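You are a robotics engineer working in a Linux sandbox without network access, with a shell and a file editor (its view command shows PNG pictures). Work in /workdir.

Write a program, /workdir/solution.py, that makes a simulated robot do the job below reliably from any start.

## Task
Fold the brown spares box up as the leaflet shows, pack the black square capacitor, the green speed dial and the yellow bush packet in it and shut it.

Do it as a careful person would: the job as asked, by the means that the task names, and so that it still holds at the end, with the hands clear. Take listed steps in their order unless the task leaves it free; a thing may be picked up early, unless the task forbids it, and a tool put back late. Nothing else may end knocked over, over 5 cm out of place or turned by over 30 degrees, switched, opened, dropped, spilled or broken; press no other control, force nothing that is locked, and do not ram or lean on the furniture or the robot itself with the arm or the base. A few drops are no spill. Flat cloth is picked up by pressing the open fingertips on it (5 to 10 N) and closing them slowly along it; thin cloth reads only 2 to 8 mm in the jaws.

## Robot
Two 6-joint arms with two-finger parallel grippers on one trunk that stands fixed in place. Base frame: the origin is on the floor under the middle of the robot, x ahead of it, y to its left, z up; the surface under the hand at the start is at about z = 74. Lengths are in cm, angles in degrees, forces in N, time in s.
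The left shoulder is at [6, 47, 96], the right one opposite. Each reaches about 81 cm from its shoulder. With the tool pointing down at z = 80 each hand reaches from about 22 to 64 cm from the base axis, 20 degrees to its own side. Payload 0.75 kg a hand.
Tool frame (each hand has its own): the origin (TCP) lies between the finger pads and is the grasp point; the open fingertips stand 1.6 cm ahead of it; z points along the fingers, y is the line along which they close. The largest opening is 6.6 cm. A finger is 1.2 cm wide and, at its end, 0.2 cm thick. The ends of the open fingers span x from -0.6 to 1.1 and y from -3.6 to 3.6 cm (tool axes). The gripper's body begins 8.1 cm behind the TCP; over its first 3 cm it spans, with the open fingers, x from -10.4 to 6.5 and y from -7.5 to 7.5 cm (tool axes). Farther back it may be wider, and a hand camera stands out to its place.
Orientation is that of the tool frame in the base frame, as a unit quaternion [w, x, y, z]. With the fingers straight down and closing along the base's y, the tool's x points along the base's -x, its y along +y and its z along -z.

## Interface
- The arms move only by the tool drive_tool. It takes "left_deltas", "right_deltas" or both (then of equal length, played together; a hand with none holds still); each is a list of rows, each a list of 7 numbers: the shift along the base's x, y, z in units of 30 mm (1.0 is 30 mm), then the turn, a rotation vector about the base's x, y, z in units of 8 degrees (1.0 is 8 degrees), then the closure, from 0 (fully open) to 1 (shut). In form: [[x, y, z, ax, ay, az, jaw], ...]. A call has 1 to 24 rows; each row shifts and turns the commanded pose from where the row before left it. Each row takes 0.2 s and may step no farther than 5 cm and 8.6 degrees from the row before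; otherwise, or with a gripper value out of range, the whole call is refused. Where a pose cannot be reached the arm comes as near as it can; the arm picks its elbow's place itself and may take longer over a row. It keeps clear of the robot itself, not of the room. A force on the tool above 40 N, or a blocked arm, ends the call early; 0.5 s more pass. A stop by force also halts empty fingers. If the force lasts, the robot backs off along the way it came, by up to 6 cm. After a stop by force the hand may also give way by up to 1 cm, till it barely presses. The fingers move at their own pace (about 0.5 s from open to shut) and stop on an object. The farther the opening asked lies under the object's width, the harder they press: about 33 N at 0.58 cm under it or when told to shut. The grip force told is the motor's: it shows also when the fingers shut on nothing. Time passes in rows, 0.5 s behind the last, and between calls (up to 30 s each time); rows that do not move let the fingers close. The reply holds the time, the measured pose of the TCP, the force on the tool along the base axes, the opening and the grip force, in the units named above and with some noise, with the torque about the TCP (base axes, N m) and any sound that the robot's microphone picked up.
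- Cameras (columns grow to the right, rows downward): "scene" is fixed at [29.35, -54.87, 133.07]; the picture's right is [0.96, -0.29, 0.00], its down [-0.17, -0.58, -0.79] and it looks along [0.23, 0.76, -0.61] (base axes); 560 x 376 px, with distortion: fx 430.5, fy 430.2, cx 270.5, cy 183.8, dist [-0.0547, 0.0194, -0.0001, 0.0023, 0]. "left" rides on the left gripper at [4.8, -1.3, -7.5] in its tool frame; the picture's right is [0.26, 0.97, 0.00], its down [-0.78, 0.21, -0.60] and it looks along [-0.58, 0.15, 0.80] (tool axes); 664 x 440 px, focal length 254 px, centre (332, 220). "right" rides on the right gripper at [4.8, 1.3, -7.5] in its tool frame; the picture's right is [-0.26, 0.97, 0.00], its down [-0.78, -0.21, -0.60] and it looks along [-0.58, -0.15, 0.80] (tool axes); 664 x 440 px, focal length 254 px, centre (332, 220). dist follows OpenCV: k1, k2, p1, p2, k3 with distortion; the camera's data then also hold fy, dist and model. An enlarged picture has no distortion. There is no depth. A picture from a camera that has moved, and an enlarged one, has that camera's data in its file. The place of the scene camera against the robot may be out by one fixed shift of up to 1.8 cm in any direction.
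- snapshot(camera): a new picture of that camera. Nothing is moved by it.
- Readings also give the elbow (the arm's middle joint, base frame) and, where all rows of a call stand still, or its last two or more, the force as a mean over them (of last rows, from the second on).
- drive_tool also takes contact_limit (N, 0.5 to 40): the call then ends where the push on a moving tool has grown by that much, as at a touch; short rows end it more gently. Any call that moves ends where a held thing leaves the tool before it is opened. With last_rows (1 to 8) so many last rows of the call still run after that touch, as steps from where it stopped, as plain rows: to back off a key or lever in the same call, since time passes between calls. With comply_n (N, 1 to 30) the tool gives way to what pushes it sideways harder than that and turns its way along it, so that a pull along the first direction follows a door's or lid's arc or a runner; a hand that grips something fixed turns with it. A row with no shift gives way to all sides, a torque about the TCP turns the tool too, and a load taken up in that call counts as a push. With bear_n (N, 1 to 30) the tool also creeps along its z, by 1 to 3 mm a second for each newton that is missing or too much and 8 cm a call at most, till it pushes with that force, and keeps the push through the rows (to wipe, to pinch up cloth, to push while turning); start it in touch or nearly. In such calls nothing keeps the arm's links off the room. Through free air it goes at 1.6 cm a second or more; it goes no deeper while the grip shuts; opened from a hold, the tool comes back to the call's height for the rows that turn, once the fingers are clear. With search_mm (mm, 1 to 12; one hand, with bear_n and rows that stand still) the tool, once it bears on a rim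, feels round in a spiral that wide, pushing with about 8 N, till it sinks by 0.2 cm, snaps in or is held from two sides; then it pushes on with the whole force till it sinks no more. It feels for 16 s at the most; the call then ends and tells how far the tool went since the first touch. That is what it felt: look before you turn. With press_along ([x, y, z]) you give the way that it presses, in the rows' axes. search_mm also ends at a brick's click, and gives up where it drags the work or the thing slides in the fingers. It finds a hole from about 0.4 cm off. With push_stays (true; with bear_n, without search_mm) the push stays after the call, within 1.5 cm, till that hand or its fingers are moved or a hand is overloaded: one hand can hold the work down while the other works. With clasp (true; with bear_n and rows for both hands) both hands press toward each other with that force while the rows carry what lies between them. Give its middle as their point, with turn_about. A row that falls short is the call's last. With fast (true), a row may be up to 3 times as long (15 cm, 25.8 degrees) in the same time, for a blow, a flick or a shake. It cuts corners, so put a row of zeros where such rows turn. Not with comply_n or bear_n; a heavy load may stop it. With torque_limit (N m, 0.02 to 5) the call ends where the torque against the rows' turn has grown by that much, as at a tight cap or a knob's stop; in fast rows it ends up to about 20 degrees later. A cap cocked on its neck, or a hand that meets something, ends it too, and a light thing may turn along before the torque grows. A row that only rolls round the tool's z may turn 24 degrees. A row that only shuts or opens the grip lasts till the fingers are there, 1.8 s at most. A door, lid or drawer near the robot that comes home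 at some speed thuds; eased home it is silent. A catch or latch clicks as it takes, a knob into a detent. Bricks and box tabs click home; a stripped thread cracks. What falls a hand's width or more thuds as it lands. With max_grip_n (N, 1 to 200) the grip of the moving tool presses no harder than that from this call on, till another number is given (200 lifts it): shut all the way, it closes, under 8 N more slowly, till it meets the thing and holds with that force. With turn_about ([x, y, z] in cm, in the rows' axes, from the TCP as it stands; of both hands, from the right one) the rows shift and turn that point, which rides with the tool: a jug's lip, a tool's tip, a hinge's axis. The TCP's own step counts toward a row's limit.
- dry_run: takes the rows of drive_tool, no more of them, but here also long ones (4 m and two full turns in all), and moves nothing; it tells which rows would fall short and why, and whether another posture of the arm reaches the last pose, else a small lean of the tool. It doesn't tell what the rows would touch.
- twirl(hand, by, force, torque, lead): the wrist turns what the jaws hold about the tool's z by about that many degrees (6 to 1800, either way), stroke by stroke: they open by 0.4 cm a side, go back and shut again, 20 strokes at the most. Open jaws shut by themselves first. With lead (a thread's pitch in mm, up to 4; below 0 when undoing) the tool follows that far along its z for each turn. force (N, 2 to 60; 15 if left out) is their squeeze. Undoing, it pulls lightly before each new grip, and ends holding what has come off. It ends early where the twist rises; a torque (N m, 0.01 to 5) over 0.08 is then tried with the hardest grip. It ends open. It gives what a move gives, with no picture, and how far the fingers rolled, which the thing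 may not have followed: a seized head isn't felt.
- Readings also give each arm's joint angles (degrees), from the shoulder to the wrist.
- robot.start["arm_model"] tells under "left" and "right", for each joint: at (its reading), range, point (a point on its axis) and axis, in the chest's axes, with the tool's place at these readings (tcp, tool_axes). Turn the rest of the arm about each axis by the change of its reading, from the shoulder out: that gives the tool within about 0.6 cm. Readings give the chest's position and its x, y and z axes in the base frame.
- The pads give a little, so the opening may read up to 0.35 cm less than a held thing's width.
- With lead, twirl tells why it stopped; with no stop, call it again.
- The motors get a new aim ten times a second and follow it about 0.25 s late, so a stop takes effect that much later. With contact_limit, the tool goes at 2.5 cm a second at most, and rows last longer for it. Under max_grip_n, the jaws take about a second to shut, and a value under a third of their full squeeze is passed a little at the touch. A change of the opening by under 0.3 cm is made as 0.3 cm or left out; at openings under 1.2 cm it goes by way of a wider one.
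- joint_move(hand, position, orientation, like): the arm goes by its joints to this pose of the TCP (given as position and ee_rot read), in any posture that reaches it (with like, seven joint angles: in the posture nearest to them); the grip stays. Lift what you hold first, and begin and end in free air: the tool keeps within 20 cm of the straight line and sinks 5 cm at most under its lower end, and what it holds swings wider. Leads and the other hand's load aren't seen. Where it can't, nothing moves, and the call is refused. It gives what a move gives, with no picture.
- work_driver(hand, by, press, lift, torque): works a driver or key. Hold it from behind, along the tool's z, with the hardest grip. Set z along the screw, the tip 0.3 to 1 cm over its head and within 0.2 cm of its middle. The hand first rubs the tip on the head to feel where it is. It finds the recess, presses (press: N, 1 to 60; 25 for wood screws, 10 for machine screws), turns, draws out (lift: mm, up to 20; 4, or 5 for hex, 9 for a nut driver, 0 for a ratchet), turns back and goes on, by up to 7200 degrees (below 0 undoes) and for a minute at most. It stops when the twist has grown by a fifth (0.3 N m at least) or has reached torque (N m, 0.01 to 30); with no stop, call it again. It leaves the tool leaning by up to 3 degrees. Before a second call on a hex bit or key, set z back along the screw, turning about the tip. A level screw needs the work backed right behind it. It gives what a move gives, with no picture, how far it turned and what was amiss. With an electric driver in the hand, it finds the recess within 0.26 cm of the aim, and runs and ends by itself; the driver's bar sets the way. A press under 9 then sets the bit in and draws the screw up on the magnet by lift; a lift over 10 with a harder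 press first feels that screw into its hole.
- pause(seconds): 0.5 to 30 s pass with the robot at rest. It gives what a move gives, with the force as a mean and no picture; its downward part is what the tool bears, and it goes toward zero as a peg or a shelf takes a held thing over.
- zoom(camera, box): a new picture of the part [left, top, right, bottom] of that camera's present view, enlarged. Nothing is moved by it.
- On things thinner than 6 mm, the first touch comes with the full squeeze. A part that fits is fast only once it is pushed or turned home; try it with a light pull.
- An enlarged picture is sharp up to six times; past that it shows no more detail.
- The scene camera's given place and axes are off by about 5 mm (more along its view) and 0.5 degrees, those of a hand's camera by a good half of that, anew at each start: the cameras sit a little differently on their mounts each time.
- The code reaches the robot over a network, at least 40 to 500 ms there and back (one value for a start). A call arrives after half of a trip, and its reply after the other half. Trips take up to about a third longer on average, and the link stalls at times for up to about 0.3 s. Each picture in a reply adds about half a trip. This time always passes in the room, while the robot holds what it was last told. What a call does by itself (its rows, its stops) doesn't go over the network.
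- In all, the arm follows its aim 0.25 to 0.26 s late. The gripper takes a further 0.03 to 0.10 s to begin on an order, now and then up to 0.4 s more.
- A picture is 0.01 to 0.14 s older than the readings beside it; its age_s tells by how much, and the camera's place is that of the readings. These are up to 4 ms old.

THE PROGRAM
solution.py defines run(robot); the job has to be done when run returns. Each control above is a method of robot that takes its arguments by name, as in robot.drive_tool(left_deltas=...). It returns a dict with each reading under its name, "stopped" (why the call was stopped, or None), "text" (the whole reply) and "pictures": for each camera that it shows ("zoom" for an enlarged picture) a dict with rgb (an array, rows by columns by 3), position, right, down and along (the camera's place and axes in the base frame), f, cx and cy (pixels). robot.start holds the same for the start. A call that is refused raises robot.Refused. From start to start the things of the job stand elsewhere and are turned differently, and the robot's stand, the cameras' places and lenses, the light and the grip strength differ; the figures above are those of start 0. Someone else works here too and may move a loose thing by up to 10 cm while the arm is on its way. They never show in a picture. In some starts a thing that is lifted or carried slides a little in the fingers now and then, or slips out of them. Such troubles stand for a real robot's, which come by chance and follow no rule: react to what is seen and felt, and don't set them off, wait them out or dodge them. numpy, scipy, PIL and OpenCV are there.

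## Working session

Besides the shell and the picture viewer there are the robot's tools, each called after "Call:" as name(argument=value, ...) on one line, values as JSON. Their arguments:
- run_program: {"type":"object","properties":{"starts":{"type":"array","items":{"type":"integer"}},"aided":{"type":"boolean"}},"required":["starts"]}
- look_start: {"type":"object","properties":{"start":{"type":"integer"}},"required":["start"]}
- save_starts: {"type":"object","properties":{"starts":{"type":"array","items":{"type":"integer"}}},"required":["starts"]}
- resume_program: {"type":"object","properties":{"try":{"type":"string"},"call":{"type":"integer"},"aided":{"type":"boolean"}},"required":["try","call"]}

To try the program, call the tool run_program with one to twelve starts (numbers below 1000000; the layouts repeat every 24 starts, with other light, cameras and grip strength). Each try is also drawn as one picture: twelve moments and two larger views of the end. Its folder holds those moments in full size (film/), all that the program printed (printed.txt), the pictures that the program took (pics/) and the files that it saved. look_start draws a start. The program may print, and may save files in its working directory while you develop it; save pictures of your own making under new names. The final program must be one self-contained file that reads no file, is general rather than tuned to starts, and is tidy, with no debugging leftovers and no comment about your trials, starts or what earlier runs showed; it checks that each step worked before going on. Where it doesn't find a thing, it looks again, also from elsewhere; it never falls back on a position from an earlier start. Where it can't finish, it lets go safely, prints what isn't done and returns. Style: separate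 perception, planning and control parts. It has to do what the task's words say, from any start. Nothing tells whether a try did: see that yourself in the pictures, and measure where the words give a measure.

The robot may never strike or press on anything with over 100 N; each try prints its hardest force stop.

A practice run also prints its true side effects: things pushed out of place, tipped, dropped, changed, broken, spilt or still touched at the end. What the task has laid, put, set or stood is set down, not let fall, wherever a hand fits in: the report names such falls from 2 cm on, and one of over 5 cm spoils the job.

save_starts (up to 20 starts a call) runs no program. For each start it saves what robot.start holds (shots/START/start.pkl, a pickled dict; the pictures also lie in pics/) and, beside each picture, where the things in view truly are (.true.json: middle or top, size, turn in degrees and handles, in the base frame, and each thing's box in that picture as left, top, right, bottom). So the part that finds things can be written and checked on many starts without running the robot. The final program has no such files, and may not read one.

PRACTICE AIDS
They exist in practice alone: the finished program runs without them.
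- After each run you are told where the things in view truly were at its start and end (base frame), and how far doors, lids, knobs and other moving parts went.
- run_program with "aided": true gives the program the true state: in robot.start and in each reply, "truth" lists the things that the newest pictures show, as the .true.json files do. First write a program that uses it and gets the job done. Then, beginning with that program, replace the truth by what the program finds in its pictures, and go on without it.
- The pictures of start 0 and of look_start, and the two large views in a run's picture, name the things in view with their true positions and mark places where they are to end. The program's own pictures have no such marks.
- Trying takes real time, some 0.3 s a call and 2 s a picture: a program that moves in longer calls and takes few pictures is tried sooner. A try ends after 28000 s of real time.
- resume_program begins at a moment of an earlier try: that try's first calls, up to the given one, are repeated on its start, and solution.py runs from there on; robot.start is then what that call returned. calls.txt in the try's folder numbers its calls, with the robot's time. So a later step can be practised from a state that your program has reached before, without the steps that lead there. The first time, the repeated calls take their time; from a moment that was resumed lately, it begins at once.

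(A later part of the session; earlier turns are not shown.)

```bash
cd /workdir/dev; cat see.py; cat dbg.py
```

```text
import cv2
from copy import copy
from scipy.ndimage import gaussian_filter1d, uniform_filter1d
from scipy.optimize import minimize
from plan import *

# ---------------------------------------------------------------- perception

NAMES = list(PANELS)
HUE_STEP = 0.075        # log(green / red) of card over that of wood


def _lineage(name):
    return [name] + _lineage(PANELS[name][0]) if name else []


def _edge_samples():
    """Points along the cuts, creases and slots of the flat blank: panel, place, direction.

    The foot of each ear is left out, since the slots in the base look like it."""
    lines = [(0, vec(s * 2.9, -7.36), vec(s * 6.1, -7.36)) for s in (1, -1)]
    for index, name in reversed(list(enumerate(NAMES))):
        outline = np.array(PANELS[name][3], float)
        edges = [(index, a, b) for a, b in zip(outline, np.roll(outline, -1, 0))]
        lines += edges[:-1] if 'ear' in name.split() else edges
    panels, places, directions = [], np.zeros((0, 2)), []
    for index, a, b in lines:
        count = int(np.linalg.norm(b - a) / 0.8)
        children = [np.float32(panel[3]) for panel in PANELS.values() if panel[0] == NAMES[index]]
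        for place in a + np.outer(np.arange(count) + 0.5, b - a) / max(count, 1):
            if all(cv2.pointPolygonTest(child, tuple(place), True) < -0.05 for child in children):
                panels.append(index)
                directions.append([*unit(b - a), 0])
                places = np.vstack([places, place])
    return np.array(panels), np.c_[places, np.full(len(places), CARD / 2)], np.array(directions)


EDGE_PANEL, EDGE_PLACE, EDGE_DIRECTION = _edge_samples()
EDGE_MOVED_BY = np.array([[crease in _lineage(name) for crease in CREASES] for name in NAMES])[EDGE_PANEL]


def _half_planes(outline):
    hull = cv2.convexHull(np.float32(outline))[:, 0].astype(float)
    along = np.roll(hull, -1, 0) - hull
    outward = along[:, ::-1] * (1, -1) / np.linalg.norm(along, axis=1)[:, None]
    return outward, (outward * hull).sum(1)


PANEL_BOUNDS = [_half_planes(panel[3]) for panel in PANELS.values()]


class Shape:
    """The box's edges, faces and creases in the base frame."""

    def __init__(self, box):
        poses = panel_poses(box.angles).values()
        self.turns = np.array([box.axes @ R for R, _ in poses])
        self.shifts = np.array([box.at(*t) for _, t in poses])
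        self.points = np.einsum('nij,nj->ni', self.turns[EDGE_PANEL], EDGE_PLACE) + self.shifts[EDGE_PANEL]
        self.directions = np.einsum('nij,nj->ni', self.turns[EDGE_PANEL], EDGE_DIRECTION)
        placed = list(zip(PANELS.values(), self.turns, self.shifts))
        self.faces = [np.c_[panel[3], np.full(len(panel[3]), CARD / 2)] @ R.T + t for panel, R, t in placed]
        self.pivots = np.array([R @ vec(*panel[1], CARD / 2) + t for panel, R, t in placed[1:]])
        self.hinges = np.array([R @ panel[2] for panel, R, _ in placed[1:]])

    def faces_between(self, eye, point):
        """The faces that have the eye on one side and the point on the other."""
        return [face for face, R in zip(self.faces, self.turns) if ((eye - face[0]) @ R[:, 2]) * ((point - face[0]) @ R[:, 2]) < 0]

    def hidden_from(self, eye):
        """Which edge points lie behind another panel."""
        hidden = np.zeros(len(self.points), bool)
        for index, (R, t, (outward, bound)) in enumerate(zip(self.turns, self.shifts, PANEL_BOUNDS)):
            start, ends = (eye - t) @ R - UP * CARD / 2, (self.points - t) @ R - UP * CARD / 2
            behind = (ends[:, 2] * np.sign(start[2]) < -0.1) & (EDGE_PANEL != index)
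            hits = start + (ends[behind] - start) * (start[2] / (start[2] - ends[behind, 2]))[:, None]
            hidden[behind] |= (hits[:, :2] @ outward.T < bound + 0.1).all(1)
        return hidden


def finger_hulls(width):
    """Convex pieces that enclose the fingers, in the tool frame."""
    sections = ((2.0, 0.9, 0.5), (-3.0, 2.7, 2.3)), ((-2.4, 2.7, 5.5), (-5.0, 3.2, 6.0))
    return [np.array([(0.25 + a * half, s * (width / 2 + y), z) for z, half, back in piece for a in (1, -1) for y in (-0.3, back)])
            for piece in sections for s in (1, -1)]


def disc(size):
    return cv2.getStructuringElement(cv2.MORPH_ELLIPSE, (size, size))


class View:
    """A hand camera's picture, and where it is believed to have been taken from."""

    def __init__(self, picture, arm, mount):
        self.side, self.joints, self.rgb = arm.side, arm.joints, picture['rgb']
        self.focal, self.middle = picture['f'], vec(picture['cx'], picture['cy'])
        (read_at, read_axes), (position, axes) = forward(arm.side, arm.joints - arm.error), forward(arm.side, arm.joints)
        spin = axes @ read_axes.T
        self.eye = position + spin @ (picture['position'] - read_at) + axes @ mount[:3]
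        self.axes = rotation(axes @ mount[3:]) @ spin @ frame(picture['along'], picture['down'])
        logs = np.log(self.rgb.astype(np.float32) + 6)
        self.light, self.hue = logs.mean(2), logs[..., 1] - logs[..., 0]
        smooth = cv2.GaussianBlur(logs, (0, 0), 1.2)
        self.green, self.blue = smooth[..., 1] - smooth[..., 0], smooth[..., 2] - smooth[..., 1]
        self.brown = (self.blue < -0.14) & (self.light > 4.2)
        self.shade = smooth.mean(2) - (np.median(self.light[self.brown]) if self.brown.any() else 4.8)
        fingers = np.zeros(self.light.shape, np.uint8)
        for hull in finger_hulls(arm.opening):
            cv2.fillConvexPoly(fingers, cv2.convexHull(np.int32(self.project(hull @ axes.T + position)[0])), 1)
        grey = (self.green + self.blue > -0.38) & (self.green < 0.25)
        self.black = cv2.morphologyEx(np.uint8((self.shade < -0.55) & (grey | (fingers > 0))), cv2.MORPH_OPEN, disc(3))
        _, blobs = cv2.connectedComponents(self.black)
        from_outside = np.isin(blobs, np.r_[blobs[-1], blobs[:, 0], blobs[:, -1]]) * self.black
        self.masks = {}
        self.fingers = cv2.dilate(from_outside & cv2.dilate(fingers, disc(15)), disc(7))
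        self.clear = np.float32(1 - cv2.dilate(cv2.morphologyEx(self.black, cv2.MORPH_CLOSE, disc(11)), disc(5)))
        self.clear[[0, -1]] = self.clear[:, [0, -1]] = 0

    def moved(self, change):
        """The same picture, taken to be from a place shifted and turned by this much."""
        other = copy(self)
        other.eye, other.axes = self.eye + change[:3], rotation(change[3:]) @ self.axes
        return other

    def hue_counts(self):
        return np.histogram(cv2.GaussianBlur(self.hue, (0, 0), 2)[self.brown], 100, (-0.5, 0))[0]

    def tell_card(self, card_hue):
        """How much each pixel looks like card: 1 for card, 0 for anything else, a half where it is too dark to say."""
        self.card_hue = card_hue
        hue = cv2.GaussianBlur(self.hue, (0, 0), 1.0) - card_hue
        card = np.interp(hue / HUE_STEP, (-0.85, -0.25, 0.6, 1.2), (0, 1, 1, 0)) * np.interp(self.blue, (-0.7, -0.55, -0.14, -0.08), (0, 1, 1, 0))
        lit = np.interp(self.shade, (-0.9, -0.45), (0, 1)) * self.clear
        self.card = np.float32(0.5 + (card - 0.5) * lit)

    def project(self, points):
        """Pixels, and pixels per centimetre there."""
        local = (points - self.eye) @ self.axes
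        scale = self.focal / np.maximum(local[..., 2], 0.5)
        return self.middle + local[..., :2] * scale[..., None], scale

    def ground(self, pixels, height=0.0):
        """Where the rays of these pixels meet the level at this height over the table."""
        rays = np.concatenate([(pixels - self.middle) / self.focal, np.ones_like(pixels[..., :1])], -1) @ self.axes.T
        return self.eye + rays * ((TABLE_Z + height - self.eye[2]) / np.minimum(rays[..., 2:], -0.05))

    @staticmethod
    def sample(image, pixels, outside=0.0):
        grid = np.float32(pixels).reshape(len(pixels), -1, 2)
        return cv2.remap(image, grid, None, cv2.INTER_LINEAR, borderValue=outside).reshape(pixels.shape[:-1])

    def coloured(self, colour):
        if colour not in self.masks:
            self.masks[colour] = self.pixels_of(colour)
        return self.masks[colour]

    def pixels_of(self, colour):
        """The pixels of this colour, judged against the browns of table and card, with their shaded borders."""
        brown = np.median(self.blue[self.brown])
        if colour == 'green':
            return np.float32(self.green > self.card_hue / 2 + 0.17) * (cv2.dilate(np.uint8(self.green > 0.3), disc(9)) > 0)
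        if colour == 'yellow':
            core = (self.blue < brown - 0.3) & (self.green > self.card_hue - 0.06) | (self.blue < brown - 0.5)
        else:
            core = (self.green + self.blue > 0.6 * (self.card_hue + brown)) & (self.shade < 0.2) | (self.black > 0)
            core &= cv2.dilate(np.uint8(self.green > 0.25), disc(9)) == 0
        core = np.uint8(core & (self.fingers == 0))
        lit = cv2.morphologyEx(self.shade, cv2.MORPH_CLOSE, np.ones((25, 25))).clip(None, -0.1)
        return np.float32(core | cv2.dilate(core, disc(5)) & (self.shade < lit - 0.35) & (self.fingers == 0))

    def silhouette(self, faces):
        mask = np.zeros(self.light.shape, np.float32)
        for face in faces:
            cv2.fillPoly(mask, [np.int32(self.project(face)[0] * 8)], 1, shift=3)
        return mask


class Sight:
    """The edge points of a shape that a view shows, with the direction across each in the picture."""

    def __init__(self, view, shape, chosen=True):
        self.view, self.shape = view, shape
        pixels, scale = view.project(shape.points)
        along = view.project(shape.points + shape.directions * 0.1)[0] - pixels
        length = np.linalg.norm(along, axis=1) + 1e-9
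        shown = (view.sample(view.clear, pixels) > 0.99) & ~shape.hidden_from(view.eye) & (length > 0.02 * scale) & (scale < 60)
        shown &= chosen
        self.index = np.flatnonzero(shown)
        self.pixels, self.scale = pixels[shown], scale[shown]
        self.along = (along / length[:, None])[shown]
        self.across = self.along[:, ::-1] * (1, -1)
        self.weight = np.minimum(length / (0.1 * scale), 1)[shown]
        self.mask = view.silhouette(shape.faces)

    def profiles(self, image, offsets, outside=0.0):
        """The image across each edge, at these offsets in centimetres."""
        steps = offsets[:, None, None] * self.across[:, None, None] + vec(-0.3, -0.1, 0.1, 0.3)[:, None] * self.along[:, None, None]
        return self.view.sample(image, self.pixels[:, None, None] + steps * self.scale[:, None, None, None], outside).mean(2)

    def polarity(self):
        """1 or -1 for points of the outline, by the side on which the box is; 0 for inner edges."""
        step = self.profiles(self.mask, vec(-0.7, -0.35, 0.35, 0.7)) @ vec(0.5, 0.5, -0.5, -0.5)
        return np.where(abs(step) > 0.7, np.sign(step), 0)

    def outline_strength(self, reach):
        """Where, within reach of each outline point, card gives way to something else."""
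        offsets = np.arange(-reach - 0.8, reach + 0.81, 0.1)
        card = uniform_filter1d(self.profiles(self.view.card, offsets, 0.5), 7, axis=1)
        return offsets[8:-8], (card[:, 4:-12] - card[:, 12:-4]) * self.polarity()[:, None]

    def edge_strength(self, reach):
        """Steps in hue or light, and dark lines, within reach of each edge point; about 1 for a plain edge."""
        offsets = np.arange(-reach - 0.48, reach + 0.49, 0.06)
        light, hue = (self.profiles(image, offsets) for image in (self.view.light, self.view.hue))
        slope = lambda profile: gaussian_filter1d(profile, 2.0, order=1, axis=1) * 7
        line = np.maximum(gaussian_filter1d(light - light.mean(), 3.0, order=2, axis=1), 0) * 35
        strength = np.sqrt((slope(hue) / HUE_STEP) ** 2 + (slope(light) / 0.3) ** 2 + (line / 0.2) ** 2)
        return offsets[8:-8], (strength * (self.profiles(self.view.clear, offsets).min(1) > 0.99)[:, None])[:, 8:-8]

    def matches(self, reach):
        """By how much each edge point is off across its edge, and how sure that is."""
        offsets, strength = self.outline_strength(reach) if reach > 0.6 else self.edge_strength(reach)
        peaks = np.zeros_like(strength)
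        peaks[:, 1:-1] = strength[:, 1:-1] * ((strength[:, 1:-1] >= strength[:, 2:]) & (strength[:, 1:-1] >= strength[:, :-2]))
        best = (np.minimum(peaks, 1.5) * np.exp(-(offsets / reach) ** 2)).argmax(1)
        return offsets[best], np.clip(peaks[np.arange(len(best)), best] * 2 - 0.5, 0, 1) * self.weight

    def slopes(self, origin):
        """How each edge point moves across its edge with the box's x, y, yaw and creases, and with the camera's pose."""
        shape, view = self.shape, self.view
        points = shape.points[self.index]
        local = (points - view.eye) @ view.axes
        normal = np.c_[self.across, -(self.across * local[:, :2]).sum(1) / local[:, 2]] @ view.axes.T
        swings = np.einsum('ijk,ik->ij', np.cross(shape.hinges, points[:, None] - shape.pivots), normal) * EDGE_MOVED_BY[self.index]
        by_box = np.c_[normal[:, :2], np.radians(np.cross(points - origin, normal)[:, 2]), np.radians(swings)]
        return by_box, -np.c_[normal, np.cross(points - view.eye, normal)]

    def agreement(self):
        """How well the picture bears the shape out: by its edges, and by the card within its outline."""
        edges = (np.minimum(self.edge_strength(0.15)[1].max(1), 1) - 0.45) @ self.weight if len(self.index) else 0.0
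        scale = self.view.project(self.shape.shifts[0])[1]
        return edges + 0.5 * ((self.view.card - 0.5) * self.mask).sum() / max(scale, 6) ** 2

    def outline_found(self):
        """How many points of the outline the picture shows where they should be, and how many it could show."""
        if not len(self.index):
            return vec(0, 0)
        weight = self.weight * abs(self.polarity())
        found = (self.outline_strength(0.25)[1].max(1) > 0.3) | (self.edge_strength(0.15)[1].max(1) > 0.8)
        return vec(found @ weight, weight.sum())


def search(views, box, reach, spread):
    """The box, moved within reach (cm) and spread (degrees) to where its outline covers most card."""
    cell, half = 0.4, int((38 + reach) / 0.4)
    grid = (np.indices((2 * half + 1,) * 2).transpose(2, 1, 0) - half) * cell + box.origin[:2]
    cards = []
    for view in views:
        pixels, scale = view.project(np.dstack([grid, np.full(grid.shape[:2], TABLE_Z)]))
        cards.append(np.float32((view.sample(view.card, pixels, 0.5) - 0.5) * np.minimum(scale / 5, 1)))
    best = (-np.inf,)
    for yaw in box.yaw + np.arange(-spread, spread + 1, 2.5):
        faces, scores = Shape(Box(*box.origin[:2], yaw, box.angles)).faces, 0
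        for view, card in zip(views, cards):
            mask = np.zeros((191, 191), np.float32)
            for face in faces:
                shadow = view.eye + (face - view.eye) * (view.eye[2] - TABLE_Z) / np.maximum(view.eye[2] - face[:, 2:], 2)
                cv2.fillPoly(mask, [np.int32(((shadow - box.origin)[:, :2] / cell + 95) * 8)], 1, shift=3)
< truncated lines 270-381 >
...ec(0, 0, item.yaw / 30))
    v = improved(min((vec(v[0], v[1], yaw) for yaw in np.arange(0, 6, 0.5)), key=mismatch))
    if item.foot:
        v = min((vec(v[0], v[1], yaw) for yaw in np.arange(0, 6, 0.2)),
                key=lambda v: mismatch(v) - 0.1 * np.mean([ridge_strength(view, posed(v)) for view in views]))
    return -mismatch(v) * min(1, max(patch.setting for patch in patches) / 0.7), posed(v)


def find_item(views, item, box, middle, reach):
    """The item where the pictures show it within reach of a spot, or None."""
    cells = np.arange(-reach, reach + 0.1, 0.5)
    grid = np.stack(np.meshgrid(cells, cells, [1.0]), -1)[:, :, 0] + vec(*middle[:2], TABLE_Z)
    votes = np.zeros(grid.shape[:2], np.float32)
    for view in views:
        mask = cv2.morphologyEx(np.uint8(view.sample(view.coloured(item.colour), view.project(grid)[0]) > 0.5), cv2.MORPH_OPEN, disc(3))
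        _, blobs, stats, _ = cv2.connectedComponentsWithStats(mask)
        votes += mask * (stats[blobs, cv2.CC_STAT_AREA] < 240)
    peaks = cv2.GaussianBlur(votes, (0, 0), 3)
    peaks *= (peaks == cv2.dilate(peaks, disc(11))) & (grid[..., 1] > WORK_Y[0]) & (grid[..., 1] < WORK_Y[1])
    spots = [grid.reshape(-1, 3)[k] - UP for k in np.argsort(-peaks, axis=None)[:6] if peaks.flat[k] > 0.2]
    fits = [fit_item(views, replace(item, place=spot + UP * CARD * box.covers(spot)), Shape(box)) for spot in spots]
    match, found = max(fits, key=lambda fit: fit[0], default=(0, None))
    return found if match > 0.58 else None


class Eyes:
    """Keeps track of the box through the hand cameras."""

    def __init__(self, robot, arms):
        self.robot, self.arms = robot, arms
        self.mounts = {side: np.zeros(6) for side in arms}
        self.hues = {side: np.zeros(100) for side in arms}

    def take(self, side):
        """A new view. The card's hue is found from the pair of peaks that wood and card make among all hues seen."""
        view = View(self.robot.snapshot(camera=side)['pictures'][side], self.arms[side], self.mounts[side])
        self.hues[side] += view.hue_counts()
        counts = gaussian_filter1d(self.hues[side], 2)
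        view.tell_card(-0.5 + 0.005 * ((counts[15:] * counts[:-15]).argmax() + 15.5))
        return view

    @staticmethod
    def resect(view, box, reach, spread):
        """Where the camera was, if the box lies as believed."""
        seen = search([view], box, reach, spread)
        spin = box.axes @ seen.axes.T
        moved = view.moved(np.r_[box.at(*seen.local(view.eye)) - view.eye, rotvec(spin)])
        return Fit([moved], box, doubts_of(box, 0.01, 0.01, 0.01), COARSE + COARSE[2:] + FINE, vec(2, 2, 2, 0.1, 0.1, 0.1))

    def discover(self, views, guess):
        """The flat blank, roughly, from cameras that are not calibrated yet; None if no view shows it."""
        boxes = [search([view], guess, 22, 60) for view in views]
        found = [box for view, box in zip(views, boxes) if self.resect(view, box, 2, 2.5).quality > 0.65]
        return Box(*np.mean([(*box.origin[:2], box.yaw) for box in found], 0)) if found else None

    def calibrate(self, views, box):
        """Finds each arm's joint errors and camera mount from views of the flat blank; None if too few show it."""
        spread = np.r_[np.radians([0.7, 0.7, 0.7, 2, 2, 2]), [0.3] * 3, np.radians([0.4] * 3)]
        prior, noise = np.diag(1 / np.r_[spread, spread, 3, 3, 0.2] ** 2), np.diag(vec(0.15, 0.15, 0.15, 0.004, 0.004, 0.004) ** 2)
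        cases = []
        for view in views:
            fit = self.resect(view, box, 7, 10)
            if fit.quality > 0.65 and fit.shown > 25:
                _, tool, axes, pivots = chain(view.side, view.joints)
                slopes, first = np.zeros((6, 27)), 12 * list(self.arms).index(view.side)
                slopes[:, first:first + 6] = np.vstack([np.cross(axes, view.eye - pivots).T, axes.T])
                slopes[:, first + 6:first + 12] = np.kron(np.eye(2), tool)
                slopes[:2, 24:26], slopes[:, 26] = -np.eye(2), -np.r_[np.cross(UP, view.eye - box.origin), UP]
                error = np.r_[fit.views[0].eye - view.eye, rotvec(fit.views[0].axes @ view.axes.T)]
                weight = np.linalg.inv(np.linalg.inv(fit.information[-6:, -6:] + 1e-3 * np.eye(6)) + noise)
                cases.append((slopes, weight, error, view.side))
        if min(sum(case[3] == side for case in cases) for side in self.arms) < 3:
            return None
        trust = np.ones(len(cases))
        for _ in range(6):
            x = np.linalg.solve(prior + sum(t * J.T @ W @ J for t, (J, W, _, _) in zip(trust, cases)),
                                sum(t * J.T @ W @ e for t, (J, W, e, _) in zip(trust, cases)))
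            trust = [1 / (1 + (e - J @ x) @ W @ (e - J @ x) / 15) for J, W, e, _ in cases]
        for side, own in zip(self.arms, x[:24].reshape(2, 12)):
            self.arms[side].correct(np.degrees(own[:6]))
            self.mounts[side] = self.mounts[side] + own[6:]
        return Box(*(box.origin[:2] + x[24:26]), box.yaw + np.degrees(x[26]))

    def track(self, views, box, guesses):
        """The box as it is now. Each guess gives the range of angles of the creases that may have been bent."""
        fits, sides = [], {name: (60, 100) for name in SIDES if box.angles[name] > 50}
        for reach, spread in ((4, 10), (15, 40)):
            for unsure in guesses:
                angles = box.angles | {name: (low + high) / 2 for name, (low, high) in unsure.items() if not low <= box.angles[name] <= high}
                found = search(views, box.folded(angles), reach, spread)
                fit = Fit(views, found, doubts_of(found, 2, 5, 4), COARSE[1:] + FINE[:2])
                found = rescan(fit.views, fit.box.folded(angles), sides | unsure)
                fits.append(Fit(views, found, doubts_of(found, 1, 2, 3), FINE))
            best = max(fits, key=lambda fit: fit.quality)
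            if best.quality > 0.8:
                break
        return best

    def confirm(self, views, box, unsure):
        """The box as views from close by show it, if it is still about where it was."""
        found, doubts = box.folded({name: max(box.angles[name], 25) for name in unsure}), doubts_of(box, 0.7, 2.5, 1.5)
        if unsure:
            doubts[[3 + CREASES.index(name) for name in unsure]] = 15
            fit = Fit(views, found, doubts, COARSE[1:] + FINE)
            views, found = fit.views, rescan(fit.views, fit.box, unsure)
        fit = Fit(views, found, doubts_of(found, 0.5, 1.5, 1.5), FINE if unsure else COARSE[2:] + FINE)
        fit.box = fit.box.folded({name: angle for name, angle in box.angles.items() if name not in unsure})
        return fit
import builtins,pickle,glob,os,time as _time
import job,see,ctl,plan
from job import *
np.set_printoptions(precision=1,suppress=True,linewidth=200)
NAME={'left side':'near side','right side':'far side','left front ear':'near front ear','right front ear':'far front ear','left back ear':'near back ear','right back ear':'far back ear','front wall':'front','wall top':'top','inner wall':'inner','back wall':'back','lid':'lid','lid flap':'flap','left lid wing':'near wing','right lid wing':'far wing'}
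short=lambda k:''.join(w[0] for w in k.split()) if ' ' in k else k
_files={}
def log(*a,f='log.txt'):
    for n in {f,'more.txt'}:
        if n not in _files: _files[n]=open(n,'w')
        _files[n].write(' '.join(map(str,a))+'\n'); _files[n].flush()
def more(*a): log(*a,f='more.txt')
def desc(st):
    z=st.axes[:,2]; return f"{st.side[0]} tilt{np.degrees(np.arccos(-z[2])):.0f} az{np.degrees(np.arctan2(z[1],z[0])):.0f} x{st.axes[:,0].round(1)} f{st.finger} e{st.ease:.1f}"
class Spy:
    def __init__(s,robot):
        s.robot=robot; s.start=robot.start; s.Refused=robot.Refused; s.T={}; s.calls=0; s.time=robot.start['time']; s.shots=[]; s.take(robot.start)
    def take(s,r):
        s.live={t['name']:t for t in r.get('truth',[])}; s.T.update(s.live); s.time=r.get('time',s.time)
    def __getattr__(s,name):
        def call(**k):
            s.calls+=1; r=getattr(s.robot,name)(**k); s.take(r); return r
        return call
    def box(s):
        b=s.T['brown spares box']; box=Box(*b['centre'][:2],b['yaw'],{NAME[n[17:]]:t['now'] for n,t in s.T.items() if n[17:] in NAME}); box.tilt=b['tilt']; return box
class DEyes(Eyes):
    fits=[]
    def take(s,side):
        v=super().take(side); a=s.arms[side]
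        v.pack=dict(side=side,png=cv2.imencode('.png',v.rgb)[1],eye=v.eye,axes=v.axes,f=v.focal,c=v.middle,joints=a.joints,opening=a.opening,hue=v.card_hue,call=s.robot.calls)
        return v
    def track(s,views,box,unsure,*a):
        s.last=(views,box,unsure); s.fit=super().track(views,box,unsure,*a); s.fits.append((s.fit,s.last)); return s.fit
    def confirm(s,views,box,unsure):
        s.last=(views,box,unsure); s.fit=super().confirm(views,box,unsure); return s.fit
class DHands(Hands):
    def note(s,r):
        super().note(r); j=s.job; b=j.box
        ex=[l[:160] for l in r['text'].split('\n') if not l.startswith(('left_','right_','time','chest','truth','stops so','left j','right j'))]
        if ex: log('TXT',r['time'],ex,f='log.txt' if r['stopped'] and 'held thing' not in r['stopped'] or 'heard' in str(ex) else 'more.txt')
    def play(s,rows,**o):
        try: super().play(rows,**o)
        finally:
            b=s.job.box
            more(' ',s.robot.calls,s.robot.time,*[f"{a.side[0]}{b.local(a.tip).round(1)} F{(b.axes.T@a.force).round(0)} w{a.opening:.1f}".replace('. ',' ').replace('  ',' ') for a in rows],f"b{o['bear_n']:.0f}" if 'bear_n' in o else '',s.job.changes())
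class DJob(Job):
    assist=False
    def __init__(s,robot):
        JOB[:]=[s]; s.spy=robot=Spy(robot); job.Hands,job.Eyes=DHands,DEyes; super().__init__(robot); s.hands.job=s; s.step=0; s.seen={}; s.told={}; s.aided=bool(robot.T)
        builtins.print=lambda *a,**k:log('PRINT',s.spy.time,*a)
        off=lambda f:abs(float(os.path.basename(f)[:-4])-robot.start['time'])
        if robot.start['time']>1: log('start',robot.start['time'],robot.start['left_position'])
        for f in sorted([f for f in sorted(glob.glob("/workdir/runs/*/ck/*.pkl"))[::-1] if off(f)<0.7],key=lambda f:round(off(f),1)):
            c=pickle.load(open(f,'rb'))
            if np.allclose(c['at'],robot.start['left_position'],atol=0.08):
                for side,v in c['arms'].items(): vars(s.arms[side]).update(v)
                vars(s.eyes).update(c['eyes']); vars(s).update(c['job']); s.hands.clicks=c['clicks']; robot.T=c['T']|robot.T; robot.calls=c['calls']; log('resumed',f[14:],'step',s.step); s.resumed=True; break
    def checkpoint(s):
        s.hands.wait(0.5); os.makedirs('ck',exist_ok=True)
        pickle.dump(dict(at=s.hands.reply['left_position'],arms={k:dict(vars(a)) for k,a in s.arms.items()},eyes={k:v for k,v in vars(s.eyes).items() if k not in('robot','arms','last','fit')},
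            job={k:v for k,v in vars(s).items() if k not in('spy','hands','arms','eyes','seen','told','aided','assist','views')},clicks=s.hands.clicks,T=s.spy.T,calls=s.spy.calls),open(f"ck/{s.spy.time:.1f}.pkl",'wb'))
    def changes(s):
        if not s.aided: return ''
        b=s.spy.box(); now={short(k):f'{v:.0f}'.replace('-0','0') for k,v in b.angles.items()}|{'box':f'({b.origin[0]:.1f},{b.origin[1]:.1f},{b.yaw:.0f})','tilt':str(b.tilt)}|{i.colour:'(%.1f,%.1f,%.1f)t%s'%(*b.local(vec(*t['centre'])),t['tilt']) for i in ITEMS for t in [s.spy.T.get(i.name)] if t and 10<=s.step<=12}
        o=' '.join(f'{k}={v}' for k,v in now.items() if s.seen.get(k,'0')!=v); s.seen=now; return o
    def report(s,kind):
        views,prior,full=s.eyes.last; unsure=full if kind=='glance' else full[0]; fit=s.eyes.fit; e=fit.box
        if s.aided and kind=='look': s.spy.snapshot(camera='scene')
        t=s.spy.box() if s.aided else e
        if not hasattr(s,'offset'): s.offset=e.origin-t.origin; log('offset',s.offset[:2],*[a.error for a in s.arms.values()])
        t=t.shifted(s.offset)
        os.makedirs('views',exist_ok=True); pickle.dump(dict(kind=kind,views=[v.pack for v in views],prior=prior,unsure=full,truth=t if s.aided else None,est=e,live=list(s.spy.live),T=s.spy.T),open(f'views/{s.spy.calls:04d}.pkl','wb'))
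        d=np.r_[e.origin[:2]-t.origin[:2],e.yaw-t.yaw]; o=[]; miss=np.linalg.norm(d[:2])>1.2 or abs(d[2])>4
        for k,v in t.angles.items():
            err=e.angles[k]-v
            if abs(v-s.told.get(k,0))>2.5 or abs(err)>4 or k in unsure: o.append(f'{short(k)}={v:.0f}'+(f'({err:+.0f})' if abs(err)>=2.5 else '')); s.told[k]=v
            miss|=abs(err)>10 and not(s.step==17 and (kind=='glance' and k not in unsure or 'wing' in k))
        if kind=='look': s.checkpoint()
        log(kind[0].upper(),f'{s.spy.time:.0f}s c{s.spy.calls} q{fit.quality:.2f}/{fit.shown:.0f} ({t.origin[0]:.1f},{t.origin[1]:.1f},{t.yaw:.0f})'+(f'{d.round(1)}' if abs(d[:2]).max()>0.45 or abs(d[2])>1.5 else ''),*o,'MISS'*bool(miss),f='log.txt' if kind=='look' or unsure or miss else 'more.txt')
        if miss and s.assist:
            s.box=Box(*(t if np.linalg.norm(d[:2])>1.2 or abs(d[2])>4 else e).origin[:2],t.yaw,{k:v if abs(e.angles[k]-v)>6 else e.angles[k] for k,v in t.angles.items()})
            if kind=='look': s.checkpoint(); log('  fixed c%d'%s.spy.calls)
    def look(s,*a):
        s.eyes.fits.clear()
        try: super().look(*a)
        finally:
            if s.eyes.fits: s.eyes.fit,s.eyes.last=max(s.eyes.fits,key=lambda f:f[0].quality); s.report('look')
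    def glance(s,*a):
        try: super().glance(*a)
        finally: s.report('glance')
    def travel(s,*st):
        more('travel',*map(desc,st)); super().travel(*st)
    def go(s,last=99):
        try:
            if s.__dict__.pop('resumed',0) and 10<=s.step<=12: s.look()
            for s.step in range(s.step,min(last+1,18)):
                more('STEP',s.step); s.ensure(s.tasks()[s.step-1]) if s.step else s.find_box()
            log('END',s.spy.time)
        except Trouble as t: log('FAIL step',s.step,s.spy.time,t)
_find=job.find_item
def find(views,item,box,middle,reach):
    e=_find(views,item,box,middle,reach); j=JOB[0]; t=j.spy.T.get(item.name); o=None
    if e is not None:
        o=str(e.place[:2])
        if t: o+=str(np.r_[e.place[:2]-t['centre'][:2]-j.offset[:2]+(turn(UP,t['yaw'])@X*0.4*(item.colour=='black'))[:2],(e.yaw-t['yaw']+90)%180-90])
    if len(views)==1:
        os.makedirs('close',exist_ok=True); pickle.dump(dict(views=[views[0].pack],est=box,item=item,T=j.spy.T,offset=j.offset),open(f'close/{j.spy.calls:04d}.pkl','wb'))
    log('  item',item.colour,o,f='log.txt' if len(views)==1 else 'more.txt'); return e
job.find_item=find; JOB=[]
for n in ('drag','fold','fold_ear','nudge','pull','roll','carry','pack','lift_lid','shut','press_lid'):
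    if hasattr(Skills,n):
        def f(s,*a,n=n): log('>',n,*[getattr(x,'name',x) for x in a if type(x)!=tuple]); return getattr(Skills,n)(s,*a)
        setattr(DJob,n,f)
```

```bash
cd /workdir/dev; ./M 084_start24 1044 1125 170 | cut -c1-170
```

```text
1045 l[-0.3 29.3 9.3] F[4 -2 -2] w4.0 r[-7.2 -4.2 9.2] F[-0 1 1] w0.0 
1048 r[-6.9 -4 7] F[-1 -2 1] w0.0 
1049 r[-6.8 -3.7 6.3] F[-0 -3 2] w0.0 
1050 r[-6.8 -3.6 5.3] F[-0 -2 1] w0.0 b3 
1051 r[-6.7 -3.5 5.2] F[-2 -4 8] w0.0 b3 box=(41.1,-4.2,-4)
1052 r[-6.7 -3.5 5.2] F[-0 -3 4] w0.0 b3 
1053 r[-6.6 -3.4 5.1] F[-3 -3 12] w0.0 
1054 r[-6.6 -3.4 5.1] F[-0 -0 13] w0.0 
1055 r[-6.6 -3.4 5.1] F[-0 -3 15] w0.0 
1056 r[-6.5 -3.4 5.1] F[-2 -5 20] w0.0 b18 ns=90 box=(41.1,-4.1,-4)
1058 l[0.1 29.3 2.6] F[0 -1 1] w4.0 
1059 l[0.1 29.3 1.6] F[-0 0 2] w4.0 
1060 l[-0.1 29.2 1.5] F[-0 -2 0] w0.2 flap=72 ns=91
1061 l[-0.4 28.8 5.1] F[0 -2 -4] w0.2 lid=7 flap=69 box=(41.0,-4.0,-3)
1062 l[-0.5 27.7 8.5] F[0 -3 -5] w0.2 lid=13 flap=66 ns=89 nbe=73 box=(41.1,-3.9,-3)
1063 l[-0.6 25.7 12] F[-4 -0 -4] w0.2 lid=22 flap=60 ns=88 box=(41.1,-3.8,-3)
1064 l[-0.8 23.3 14.9] F[-3 -0 -6] w0.2 lid=33 flap=55 nbe=74 box=(41.1,-3.6,-3) tilt=1
1065 l[-0.5 20.7 17.4] F[-4 3 -6] w0.2 lid=40 flap=53 nbe=75 box=(41.3,-3.7,-4) tilt=3
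1066 l[-0.3 17.7 19.4] F[-4 5 -6] w0.2 lid=48 flap=51 nbe=76 box=(41.5,-3.8,-5) tilt=6
1068 l[-0.2 26.4 11.8] F[3 -3 -1] w4.0 lid=20 flap=65 nbe=83 box=(41.5,-3.9,-5) tilt=4
1069 l[-1.4 25.7 16.6] F[1 -0 -3] w4.0 
1070 r[-6.6 -3 7.8] F[0 1 -4] w0.0 lid=19 ns=89 box=(41.4,-4.0,-5) tilt=0
1071 l[0.1 16.8 29.3] F[-5 3 -2] w6.6 r[-6.6 -7.9 29.4] F[1 1 -2] w6.6 
1076 l[-0.5 32.8 12.9] F[4 1 -2] w0.0 r[-7.3 -4 9.2] F[-0 0 2] w0.0 
1079 r[-6.8 -3.6 7.5] F[-1 -1 1] w0.0 
1080 r[-6.7 -3.6 6.4] F[-0 -2 3] w0.0 
1081 r[-6.7 -3.6 5.4] F[-1 -3 2] w0.0 b3 
1082 r[-6.6 -3.5 5.3] F[-1 -4 5] w0.0 b3 box=(41.5,-3.9,-5)
1083 r[-6.6 -3.4 5.3] F[-0 -3 4] w0.0 b3 
1084 r[-6.6 -3.4 5.2] F[-2 -1 9] w0.0 box=(41.5,-3.8,-5)
1085 r[-6.6 -3.4 5.2] F[1 -2 14] w0.0 
1086 r[-6.6 -3.4 5.2] F[0 -2 15] w0.0 
1087 r[-6.6 -3.4 5.2] F[-2 -6 21] w0.0 b18 
1089 l[-0.2 29.6 5] F[-3 0 2] w0.0 ns=90
1090 l[-0.1 29.6 4] F[-1 1 2] w0.0 
1091 l[-0.1 25.7 3.7] F[-3 1 2] w0.0 back=9
1092 l[-0.1 24.1 7.5] F[-0 -0 -2] w0.0 back=14 lid=24
1093 l[-0.2 21.3 11.1] F[1 -0 -3] w0.0 back=20 lid=32
1094 l[0.1 18.3 14] F[-0 2 -4] w0.0 back=26 lid=44 ns=89
1095 l[0.1 14.6 16.1] F[1 2 -3] w0.0 back=32 lid=54 nbe=84
1096 l[0.2 11.3 12.2] F[-3 3 2] w0.0 back=33 lid=69
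1097 l[0.7 9.6 10.4] F[-4 7 6] w0.0 back=36 lid=78 fbe=100 box=(41.6,-3.9,-6)
1098 l[1.4 8.8 10.7] F[-1 5 3] w0.0 back=39 lid=77 ns=90 fbe=110
1099 l[1.1 7.8 10.9] F[0 3 7] w6.6 back=49 lid=71 nbe=119 nw=99 fbe=121
1100 l[1.2 6.6 10.3] F[-1 4 7] w6.6 back=51 lid=78 nbe=135 nw=112 fbe=141 fw=109 box=(41.7,-4.0,-7)
1101 l[1.9 6.1 10] F[-7 14 18] w6.5 back=49 lid=82 nbe=134 nw=117 fbe=140 fw=112 box=(41.9,-4.5,-9)
1102 l[2.9 6.9 7.3] F[-2 16 9] w6.6 back=16 lid=117 nbe=140 nw=124 fbe=149 fw=115 box=(42.1,-5.0,-12)
1103 l[2.8 6.7 7.6] F[8 6 2] w6.6 back=20 lid=114 nw=123
1104 l[1.6 4 10] F[10 6 9] w6.6 back=55 lid=111 flap=66 nbe=171 nw=115 fw=111
1105 l[1.3 3.7 10] F[4 19 31] w6.3 flap=65 nbe=172 nw=111 fw=106
1106 r[-6.4 -3.9 5.6] F[-1 -1 -2] w0.0 back=6 lid=126 flap=64 ns=89 nbe=151 nw=116 fbe=159 fw=107 box=(38.8,-9.4,-8)
1107 r[-6.5 -3.9 6.7] F[-2 0 -5] w0.0 flap=50 nbe=152 nw=114 box=(38.8,-9.5,-8)
1108 r[-9.7 -13.6 12.7] F[0 4 -2] w0.0 back=8 lid=125 flap=53 nbe=153 nw=113 box=(37.5,-11.0,-4)
1109 r[-7.9 -12.1 26.4] F[0 1 -2] w6.6 
1111 l[-4.4 0.6 6.8] F[1 2 4] w6.6 
1112 l[-4.8 0.9 6.6] F[4 -3 -2] w6.6 back=14 lid=120 nbe=154 nw=112
1113 l[-5 3.7 9.3] F[3 -3 -3] w6.6 back=22 lid=85 nbe=100 nw=96 fw=98
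1114 l[-5.3 3.9 11.8] F[1 -1 -2] w6.6 lid=79 nbe=98 fw=97
1115 l[0.2 16.6 30.3] F[0 -0 -2] w6.6 r[-6.5 -8.3 29.2] F[-3 -2 -1] w6.6 lid=76
1118 l[-3.6 12.2 32.4] F[6 -4 1] w6.6 r[-5 -13.4 31.7] F[4 3 1] w6.6 
1121 l[1.4 26.5 32.2] F[-1 -1 -0] w6.6 r[-5.4 -1.5 31.8] F[-3 -4 -3] w6.6 fbe=98
```

```bash
cd /workdir/dev; ./M 084_start24 734 806 150 | cut -c1-150; grep -n "travel" ../runs/084_start24/more.txt | tail -60 | head -5
```

```text
735 l[-13.6 21.1 9.7] F[2 -4 -1] w6.6 r[-9 -6.5 30.7] F[3 2 1] w0.0 
736 l[-13.6 20.5 8.9] F[0 -1 2] w6.6 r[1.3 16.1 8.5] F[-5 -3 2] w0.0 
739 r[2.1 16.2 2.1] F[-4 -3 2] w0.0 
740 r[2.2 16.4 1.1] F[-4 -4 2] w0.0 
741 r[2.4 16.5 0.9] F[-3 -4 7] w0.0 b3 
742 r[2.4 16.6 0.9] F[-0 -2 5] w0.0 b3 
743 r[2.4 16.6 0.8] F[3 4 12] w0.0 
744 r[2.3 16.5 0.7] F[2 3 17] w0.0 
745 r[2.3 16.5 0.7] F[2 3 20] w0.0 
746 r[2 16.6 0.7] F[2 -6 28] w0.0 b23 
748 l[-13.3 20.6 2] F[0 -1 1] w6.6 
749 l[-13.3 20.7 1] F[1 -1 1] w6.6 
750 l[-13.3 20.7 0.2] F[0 -1 1] w6.6 b3 
751 l[-13.3 20.7 0] F[-2 2 12] w6.6 b3 
752 l[-13.4 20.7 0] F[1 -2 3] w6.5 b3 nbe=88
753 l[-13.3 20.7 0] F[-6 7 10] w6.6 b2 
754 l[-12.2 20.8 0.2] F[-2 3 1] w6.6 b2 
755 l[-12.2 20.7 0] F[-8 6 9] w6.6 b2 nbe=87
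756 l[-12 20.8 0] F[-10 5 4] w6.6 b2 nbe=86 box=(42.2,-3.6,5)
757 l[-11.3 21.1 0] F[-10 6 6] w6.6 b2 box=(42.1,-3.8,3)
758 l[-10.5 21.4 0.1] F[-8 3 -0] w6.6 b2 back=1 nbe=84 box=(41.9,-4.0,0)
759 l[-15.2 21.8 1.7] F[1 -3 -2] w6.6 back=0
760 l[-15.2 21.5 9.9] F[0 -0 -2] w6.6 
761 l[-3.2 34.8 17.5] F[-2 1 -1] w6.6 nbe=83 box=(41.8,-4.0,0)
763 l[-16.5 31.1 19.5] F[2 -1 1] w6.6 nbe=82
765 l[-14.9 19.5 8.5] F[-1 2 0] w6.6 nbe=81
766 l[-13.3 20.7 1.7] F[1 -1 2] w6.6 
767 l[-13.3 20.7 0.8] F[1 -1 1] w6.6 
768 l[-13.3 20.7 0.1] F[1 -1 2] w6.6 b3 nbe=80
769 l[-13.3 20.8 0] F[-0 0 6] w6.6 b3 
770 l[-13.3 20.8 0] F[1 0 6] w6.5 b3 
771 l[-13 20.7 0] F[-5 4 5] w6.6 b2 
772 l[-12.3 20.8 0.1] F[-3 2 0] w6.6 b2 nbe=79
773 l[-12.2 20.7 0] F[-10 9 14] w6.6 b2 
774 l[-12 20.8 0.1] F[-9 3 1] w6.6 b2 back=1
775 l[-11.3 21.1 0] F[-8 4 0] w6.6 b2 lid=-1 nbe=77 box=(41.6,-4.2,-3)
776 l[-10.7 21.3 0] F[-15 6 12] w6.6 b2 nbe=76 box=(41.5,-4.4,-5)
777 l[-15.4 21.2 1.1] F[1 -2 -2] w6.6 
778 l[-15.3 21 9.9] F[-1 -0 -3] w6.6 nbe=75
779 l[-2.9 35 17.4] F[-4 1 1] w6.6 nbe=74
781 l[-16.4 31 19.5] F[3 -2 1] w6.6 
783 l[-16.3 18.8 8.6] F[-3 3 1] w6.6 nbe=73
784 l[-13.4 20.5 1.9] F[1 -0 2] w6.6 
785 l[-13.4 20.5 0.8] F[1 -1 1] w6.6 
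786 l[-13.4 20.5 0.1] F[0 -1 2] w6.6 b3 nbe=72 box=(41.4,-4.4,-5)
787 l[-13.4 20.5 0] F[-2 1 9] w6.6 b3 
788 l[-12.8 20.7 0] F[-3 2 2] w6.6 b2 
789 l[-12.7 20.7 0] F[-10 9 13] w6.6 b2 
790 l[-12.1 20.7 0.2] F[-6 2 1] w6.6 b2 nbe=71
791 l[-11.3 20.9 0.1] F[-9 3 5] w6.6 b2 back=0 lid=0 nbe=70 box=(41.1,-4.6,-8)
792 l[-10.4 21.1 0.1] F[-9 3 4] w6.6 b2 nbe=68 box=(40.8,-4.8,-11)
793 l[-15.9 21.3 1.3] F[3 -2 -2] w6.6 box=(40.8,-4.9,-11)
794 l[-16 21.2 10] F[0 1 -3] w6.6 nbe=67
795 l[-3.1 35.1 17.2] F[-3 -0 1] w6.6 
797 l[-16.3 31 19.7] F[3 -1 2] w6.6 nbe=66
799 l[-17.8 17.5 8.6] F[-3 3 1] w6.6 nbe=65
800 r[-3.2 17.8 8] F[0 0 -3] w0.0 nbe=72 box=(40.6,-5.1,-11)
801 l[-14.5 17.5 9.3] F[-1 2 1] w6.6 r[-4.6 -8.2 31.2] F[3 3 0] w6.6 
802 l[-1.4 16.4 29.1] F[-6 2 -3] w6.6 r[-5.4 -9 28.9] F[3 4 1] w6.6 
809:travel l tilt16 az-45 x[-0.2 -1.   0.2] f1 e0.6
822:travel l tilt44 az-123 x[-0.9  0.4  0.1] f0 e4.0
824:travel l tilt31 az-65 x[-0.8  0.4 -0.4] f0 e2.1
827:travel l tilt16 az-45 x[-0.2 -1.   0.2] f1 e0.6
830:travel l tilt25 az-121 x[-0.9  0.5  0. ] f0 e1.9 r tilt25 az84 x[-1.  -0.1 -0.1] f0 e5.0
```

```bash
cd /workdir/dev; sed -n 268,384p see.py
```

```text
                shadow = view.eye + (face - view.eye) * (view.eye[2] - TABLE_Z) / np.maximum(view.eye[2] - face[:, 2:], 2)
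                cv2.fillPoly(mask, [np.int32(((shadow - box.origin)[:, :2] / cell + 95) * 8)], 1, shift=3)
            scores = scores + cv2.matchTemplate(card, mask - cv2.GaussianBlur(mask, (0, 0), 7) * 0.85, cv2.TM_CCORR)
        _, score, _, place = cv2.minMaxLoc(scores)
        best = max(best, (score, *(box.origin[:2] + (vec(*place) - (half - 95)) * cell), yaw))
    return Box(*best[1:], box.angles)


COARSE, FINE = (2, 1.5, 1, 0.8), (0.5, 0.5, 0.3, 0.3)
VIEW_DOUBT = vec(0.25, 0.25, 0.25, 0.007, 0.007, 0.007)


class Fit:
    """The box and the cameras' poses, adjusted within their doubts till the edges match the pictures."""

    def __init__(self, views, box, doubts, reaches, view_doubt=VIEW_DOUBT):
        start, count = np.r_[box.origin[:2], box.yaw, [box.angles[name] for name in CREASES]], 3 + len(CREASES)
        prior = 1 / np.r_[doubts, np.tile(view_doubt, len(views))] ** 2
        change = np.zeros(len(prior))
        self.box, self.views, self.information = box, views, np.zeros((len(prior),) * 2)
        for reach in reaches:
            shape, blocks = Shape(self.box), []
            for k, view in enumerate(self.views):
                sight = Sight(view, shape)
                if len(sight.index):
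                    slopes = np.zeros((len(sight.index), len(prior)))
                    slopes[:, :count], slopes[:, count + 6 * k:count + 6 * k + 6] = sight.slopes(self.box.origin)
                    blocks.append((slopes, *sight.matches(reach)))
            if not blocks:
                break
            slopes, offsets, sure = map(np.concatenate, zip(*blocks))
            step = np.zeros(len(prior))
            for _ in range(4):
                weights = sure / (1 + ((offsets - slopes @ step) / (0.35 * reach)) ** 2) ** 2 / 0.3 ** 2
                self.information = slopes.T @ (slopes * weights[:, None])
                step = np.linalg.solve(self.information + np.diag(prior), slopes.T @ (weights * offsets) - prior * change)
            change += step
            values = start + change[:count]
            self.box = Box(*values[:3], dict(zip(CREASES, values[3:])))
            self.views = [view.moved(own) for view, own in zip(views, change[count:].reshape(-1, 6))]
        found, self.shown = sum(Sight(view, Shape(self.box)).outline_found() for view in self.views)
        self.quality = found / (self.shown + 5)


def scan(views, box, name, options):
    """The box with that one of the optional angles, at this crease and beyond it, which the pictures bear out best."""
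    chosen = EDGE_MOVED_BY[:, CREASES.index(name)]
    boxes = [box.folded(angles) for angles in options]
    return max(boxes, key=lambda box: sum(Sight(view, shape, chosen).agreement() for shape in [Shape(box)] for view in views))


def rescan(views, box, unsure):
    """Tries the unsure creases through their ranges."""
    span = lambda name, step: np.arange(unsure[name][0], unsure[name][1] + 1, step)
    for outer, beyond in (('front', 'inner'), ('back', 'lid')):
        if outer in unsure and beyond in unsure:
            box = scan(views, box, outer, [{outer: a, beyond: b} for a in span(outer, 5.0) for b in span(beyond, 7.0)])
    for name in sorted(unsure, key=CREASES.index):
        box = scan(views, box, name, [{name: angle} for angle in span(name, 3.0)])
    return box


def doubts_of(box, shift, spin, bend):
    """Doubts of the box's x, y, yaw and creases; a crease that has never been bent is flat."""
    return np.r_[shift, shift, spin, [bend if abs(box.angles[name]) > 3 and name != 'top' else min(bend, 0.7) for name in CREASES]]


class Patch:
    """The part of a view round a spot on the table: which pixels have an item's colour, which may hide it,
    and how much of its setting is the brown of table or card."""

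    def __init__(self, view, item, shape):
        middle, scale = view.project(item.place + UP)
        self.view, self.zoom, self.corner = view, 8 / scale, middle - 7 * scale
        grid = np.indices((112, 112)).transpose(2, 1, 0) / self.zoom + self.corner
        self.coloured = cv2.morphologyEx(view.sample(view.coloured(item.colour), grid), cv2.MORPH_CLOSE, disc(13))
        screen = np.maximum(view.silhouette(shape.faces_between(view.eye, item.place + UP)), view.fingers)
        self.shown = np.maximum(1 - view.sample(screen, grid, 1.0), self.coloured)
        ring = cv2.circle(np.zeros((112, 112), np.uint8), (56, 56), 34, 1, 12) > 0
        self.setting = view.sample(np.float32(view.blue < np.median(view.blue[view.brown]) * 0.6), grid)[ring].mean()

    def overlap(self, item):
        """The area that the item's outline shares with its colour, and the area that the two cover together."""
        mask = np.zeros((224, 224), np.uint8)
        for part in item.parts():
            pixels = (self.view.project(part)[0] - self.corner) * self.zoom * 2 + 0.5
            cv2.fillConvexPoly(mask, cv2.convexHull(np.int32(pixels * 8)), 255, shift=3)
        mask = cv2.resize(mask, (112, 112), interpolation=cv2.INTER_AREA)
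        counted, mask = self.shown * (cv2.dilate(mask, np.ones((17, 17))) > 0), mask / 255
        return vec((np.minimum(mask, self.coloured) * counted).sum(), (np.maximum(mask, self.coloured) * counted).sum())


def ridge_strength(view, item):
    """How plain the long edges of the item's top are in the picture."""
    top, across = item.parts()[0][:4], turn(UP, item.yaw) @ Y
    points = np.vstack([np.linspace(top[0], top[1], 12)[2:-2], np.linspace(top[2], top[3], 12)[2:-2]])
    pixels = view.project(points[:, None] + np.linspace(-0.3, 0.3, 5)[:, None] * across)[0]
    profiles = view.sample(view.light, pixels).reshape(2, -1, 5).mean(1)
    return np.abs(np.diff(profiles)).sum() * (view.sample(view.coloured(item.colour), pixels).mean() > 0.5)


def fit_item(views, item, shape):
    """The item, shifted and turned till its outline matches its colour in the pictures, and how well it then does."""
    patches = [Patch(view, item, shape) for view in views]
    posed = lambda v: replace(item, place=item.place + vec(v[0], v[1], 0), yaw=v[2] * 30)

    def mismatch(v):
        shared, covered = sum(patch.overlap(posed(v)) for patch in patches)
        return -shared / (covered + 60)

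    def improved(v):
        return minimize(mismatch, v, method='Nelder-Mead', options={'initial_simplex': v + 0.5 * np.eye(4, 3), 'xatol': 0.03, 'fatol': 0.002}).x

    v = improved(vec(0, 0, item.yaw / 30))
    v = improved(min((vec(v[0], v[1], yaw) for yaw in np.arange(0, 6, 0.5)), key=mismatch))
    if item.foot:
        v = min((vec(v[0], v[1], yaw) for yaw in np.arange(0, 6, 0.2)),
```

```bash
cd /workdir/dev; sed -n 775,790p ../runs/084_start24/more.txt | cut -c1-200; grep -h "e0\.[0-9].* r tilt\|travel" ../runs/084_start2[56]/more.txt ../runs/084_start31/more.txt | grep "l tilt1[0-9] az-[345]" | head; ls ../runs/084_start24/ ../runs/084_start24/film; ls ../runs/084_start24/pics | wc -l; ls ../runs/084_start24/pics | grep -E "^07[3-9]|^08[0]"
```

```text
  752 1263.6 l[-13.4 20.7  0 ] F[ 1 -2 3.] w6.5 b3 nbe=88
  753 1265.0 l[-13.3 20.7  0 ] F[-6 7 10.] w6.6 b2 
  754 1266.3 l[-12.2 20.8  0.2] F[-2 3 1.] w6.6 b2 
  755 1267.8 l[-12.2 20.7  0 ] F[-8 6 9.] w6.6 b2 nbe=87
  756 1269.3 l[-12  20.8  0 ] F[-10  5  4.] w6.6 b2 nbe=86 box=(42.2,-3.6,5)
  757 1270.8 l[-11.3 21.1  0 ] F[-10  6  6.] w6.6 b2 box=(42.1,-3.8,3)
  758 1272.4 l[-10.5 21.4  0.1] F[-8 3 -0.] w6.6 b2 back=1 nbe=84 box=(41.9,-4.0,0)
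  759 1274.2 l[-15.2 21.8  1.7] F[ 1 -3 -2.] w6.6  back=0
  760 1275.8 l[-15.2 21.5  9.9] F[ 0 -0 -2.] w6.6  
travel l tilt44 az-112 x[-1.   0.2  0.1] f0 e3.8
  761 1280.5 l[-3.2 34.8 17.5] F[-2 1 -1.] w6.6  nbe=83 box=(41.8,-4.0,0)
travel l tilt31 az-55 x[-0.9  0.2 -0.4] f0 e1.8
  763 1283.6 l[-16.5 31.1 19.5] F[ 2 -1 1.] w6.6  nbe=82
G 1284s c764 q0.93/144 (40.6,-3.9,0) top=77(-26) inner=102(+16) nbe=82(+6) nw=-0(+3) fw=97(+8) MISS
travel l tilt16 az-45 x[-0.2 -1.   0.2] f1 e0.6
  765 1288.0 l[-14.9 19.5  8.5] F[-1 2 0.] w6.6  nbe=81
travel r tilt23 az127 x[-0.9 -0.4  0.1] f-1 e1.5 l tilt15 az-49 x[-0.6  0.7 -0.3] f0 e1.4
travel l tilt16 az-48 x[-0.2 -1.   0.2] f1 e1.7 r tilt37 az88 x[-1.  0. -0.] f0 e1.1
travel l tilt16 az-48 x[-0.2 -1.   0.2] f1 e1.7
travel r tilt30 az111 x[0.  0.9 0.5] f1 e0.3 l tilt15 az-50 x[-0.6  0.7 -0.3] f0 e0.7
travel l tilt16 az-48 x[-0.   1.  -0.2] f-1 e0.9 r tilt15 az45 x[-0.7 -0.7 -0.3] f0 e1.4
travel r tilt12 az4 x[1.  0.1 0.2] f0 e1.2 l tilt10 az-30 x[-0.9  0.5 -0.2] f0 e4.0
travel r tilt32 az2 x[-0.8 -0.  -0.5] f0 e1.3 l tilt10 az-30 x[-0.9  0.5 -0.2] f0 e4.0
travel r tilt0 az180 x[1. 0. 0.] f0 e1.6 l tilt10 az-30 x[-0.9  0.5 -0.2] f0 e4.0
travel l tilt16 az-45 x[-0.2 -1.   0.2] f1 e0.3 r tilt37 az79 x[-1.   0.2 -0. ] f0 e0.7
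travel l tilt16 az-45 x[-0.2 -1.   0.2] f1 e0.3
../runs/084_start24/:
calls.txt
ck
close
film
film.png
log.txt
more.txt
pics
printed.txt
solution.py
views

../runs/084_start24/film:
00_0s.png
01_92s.png
02_234s.png
03_496s.png
04_683s.png
05_923s.png
06_1234s.png
07_1459s.png
08_1701s.png
09_1902s.png
10_2038s.png
11_2069s.png
500
```

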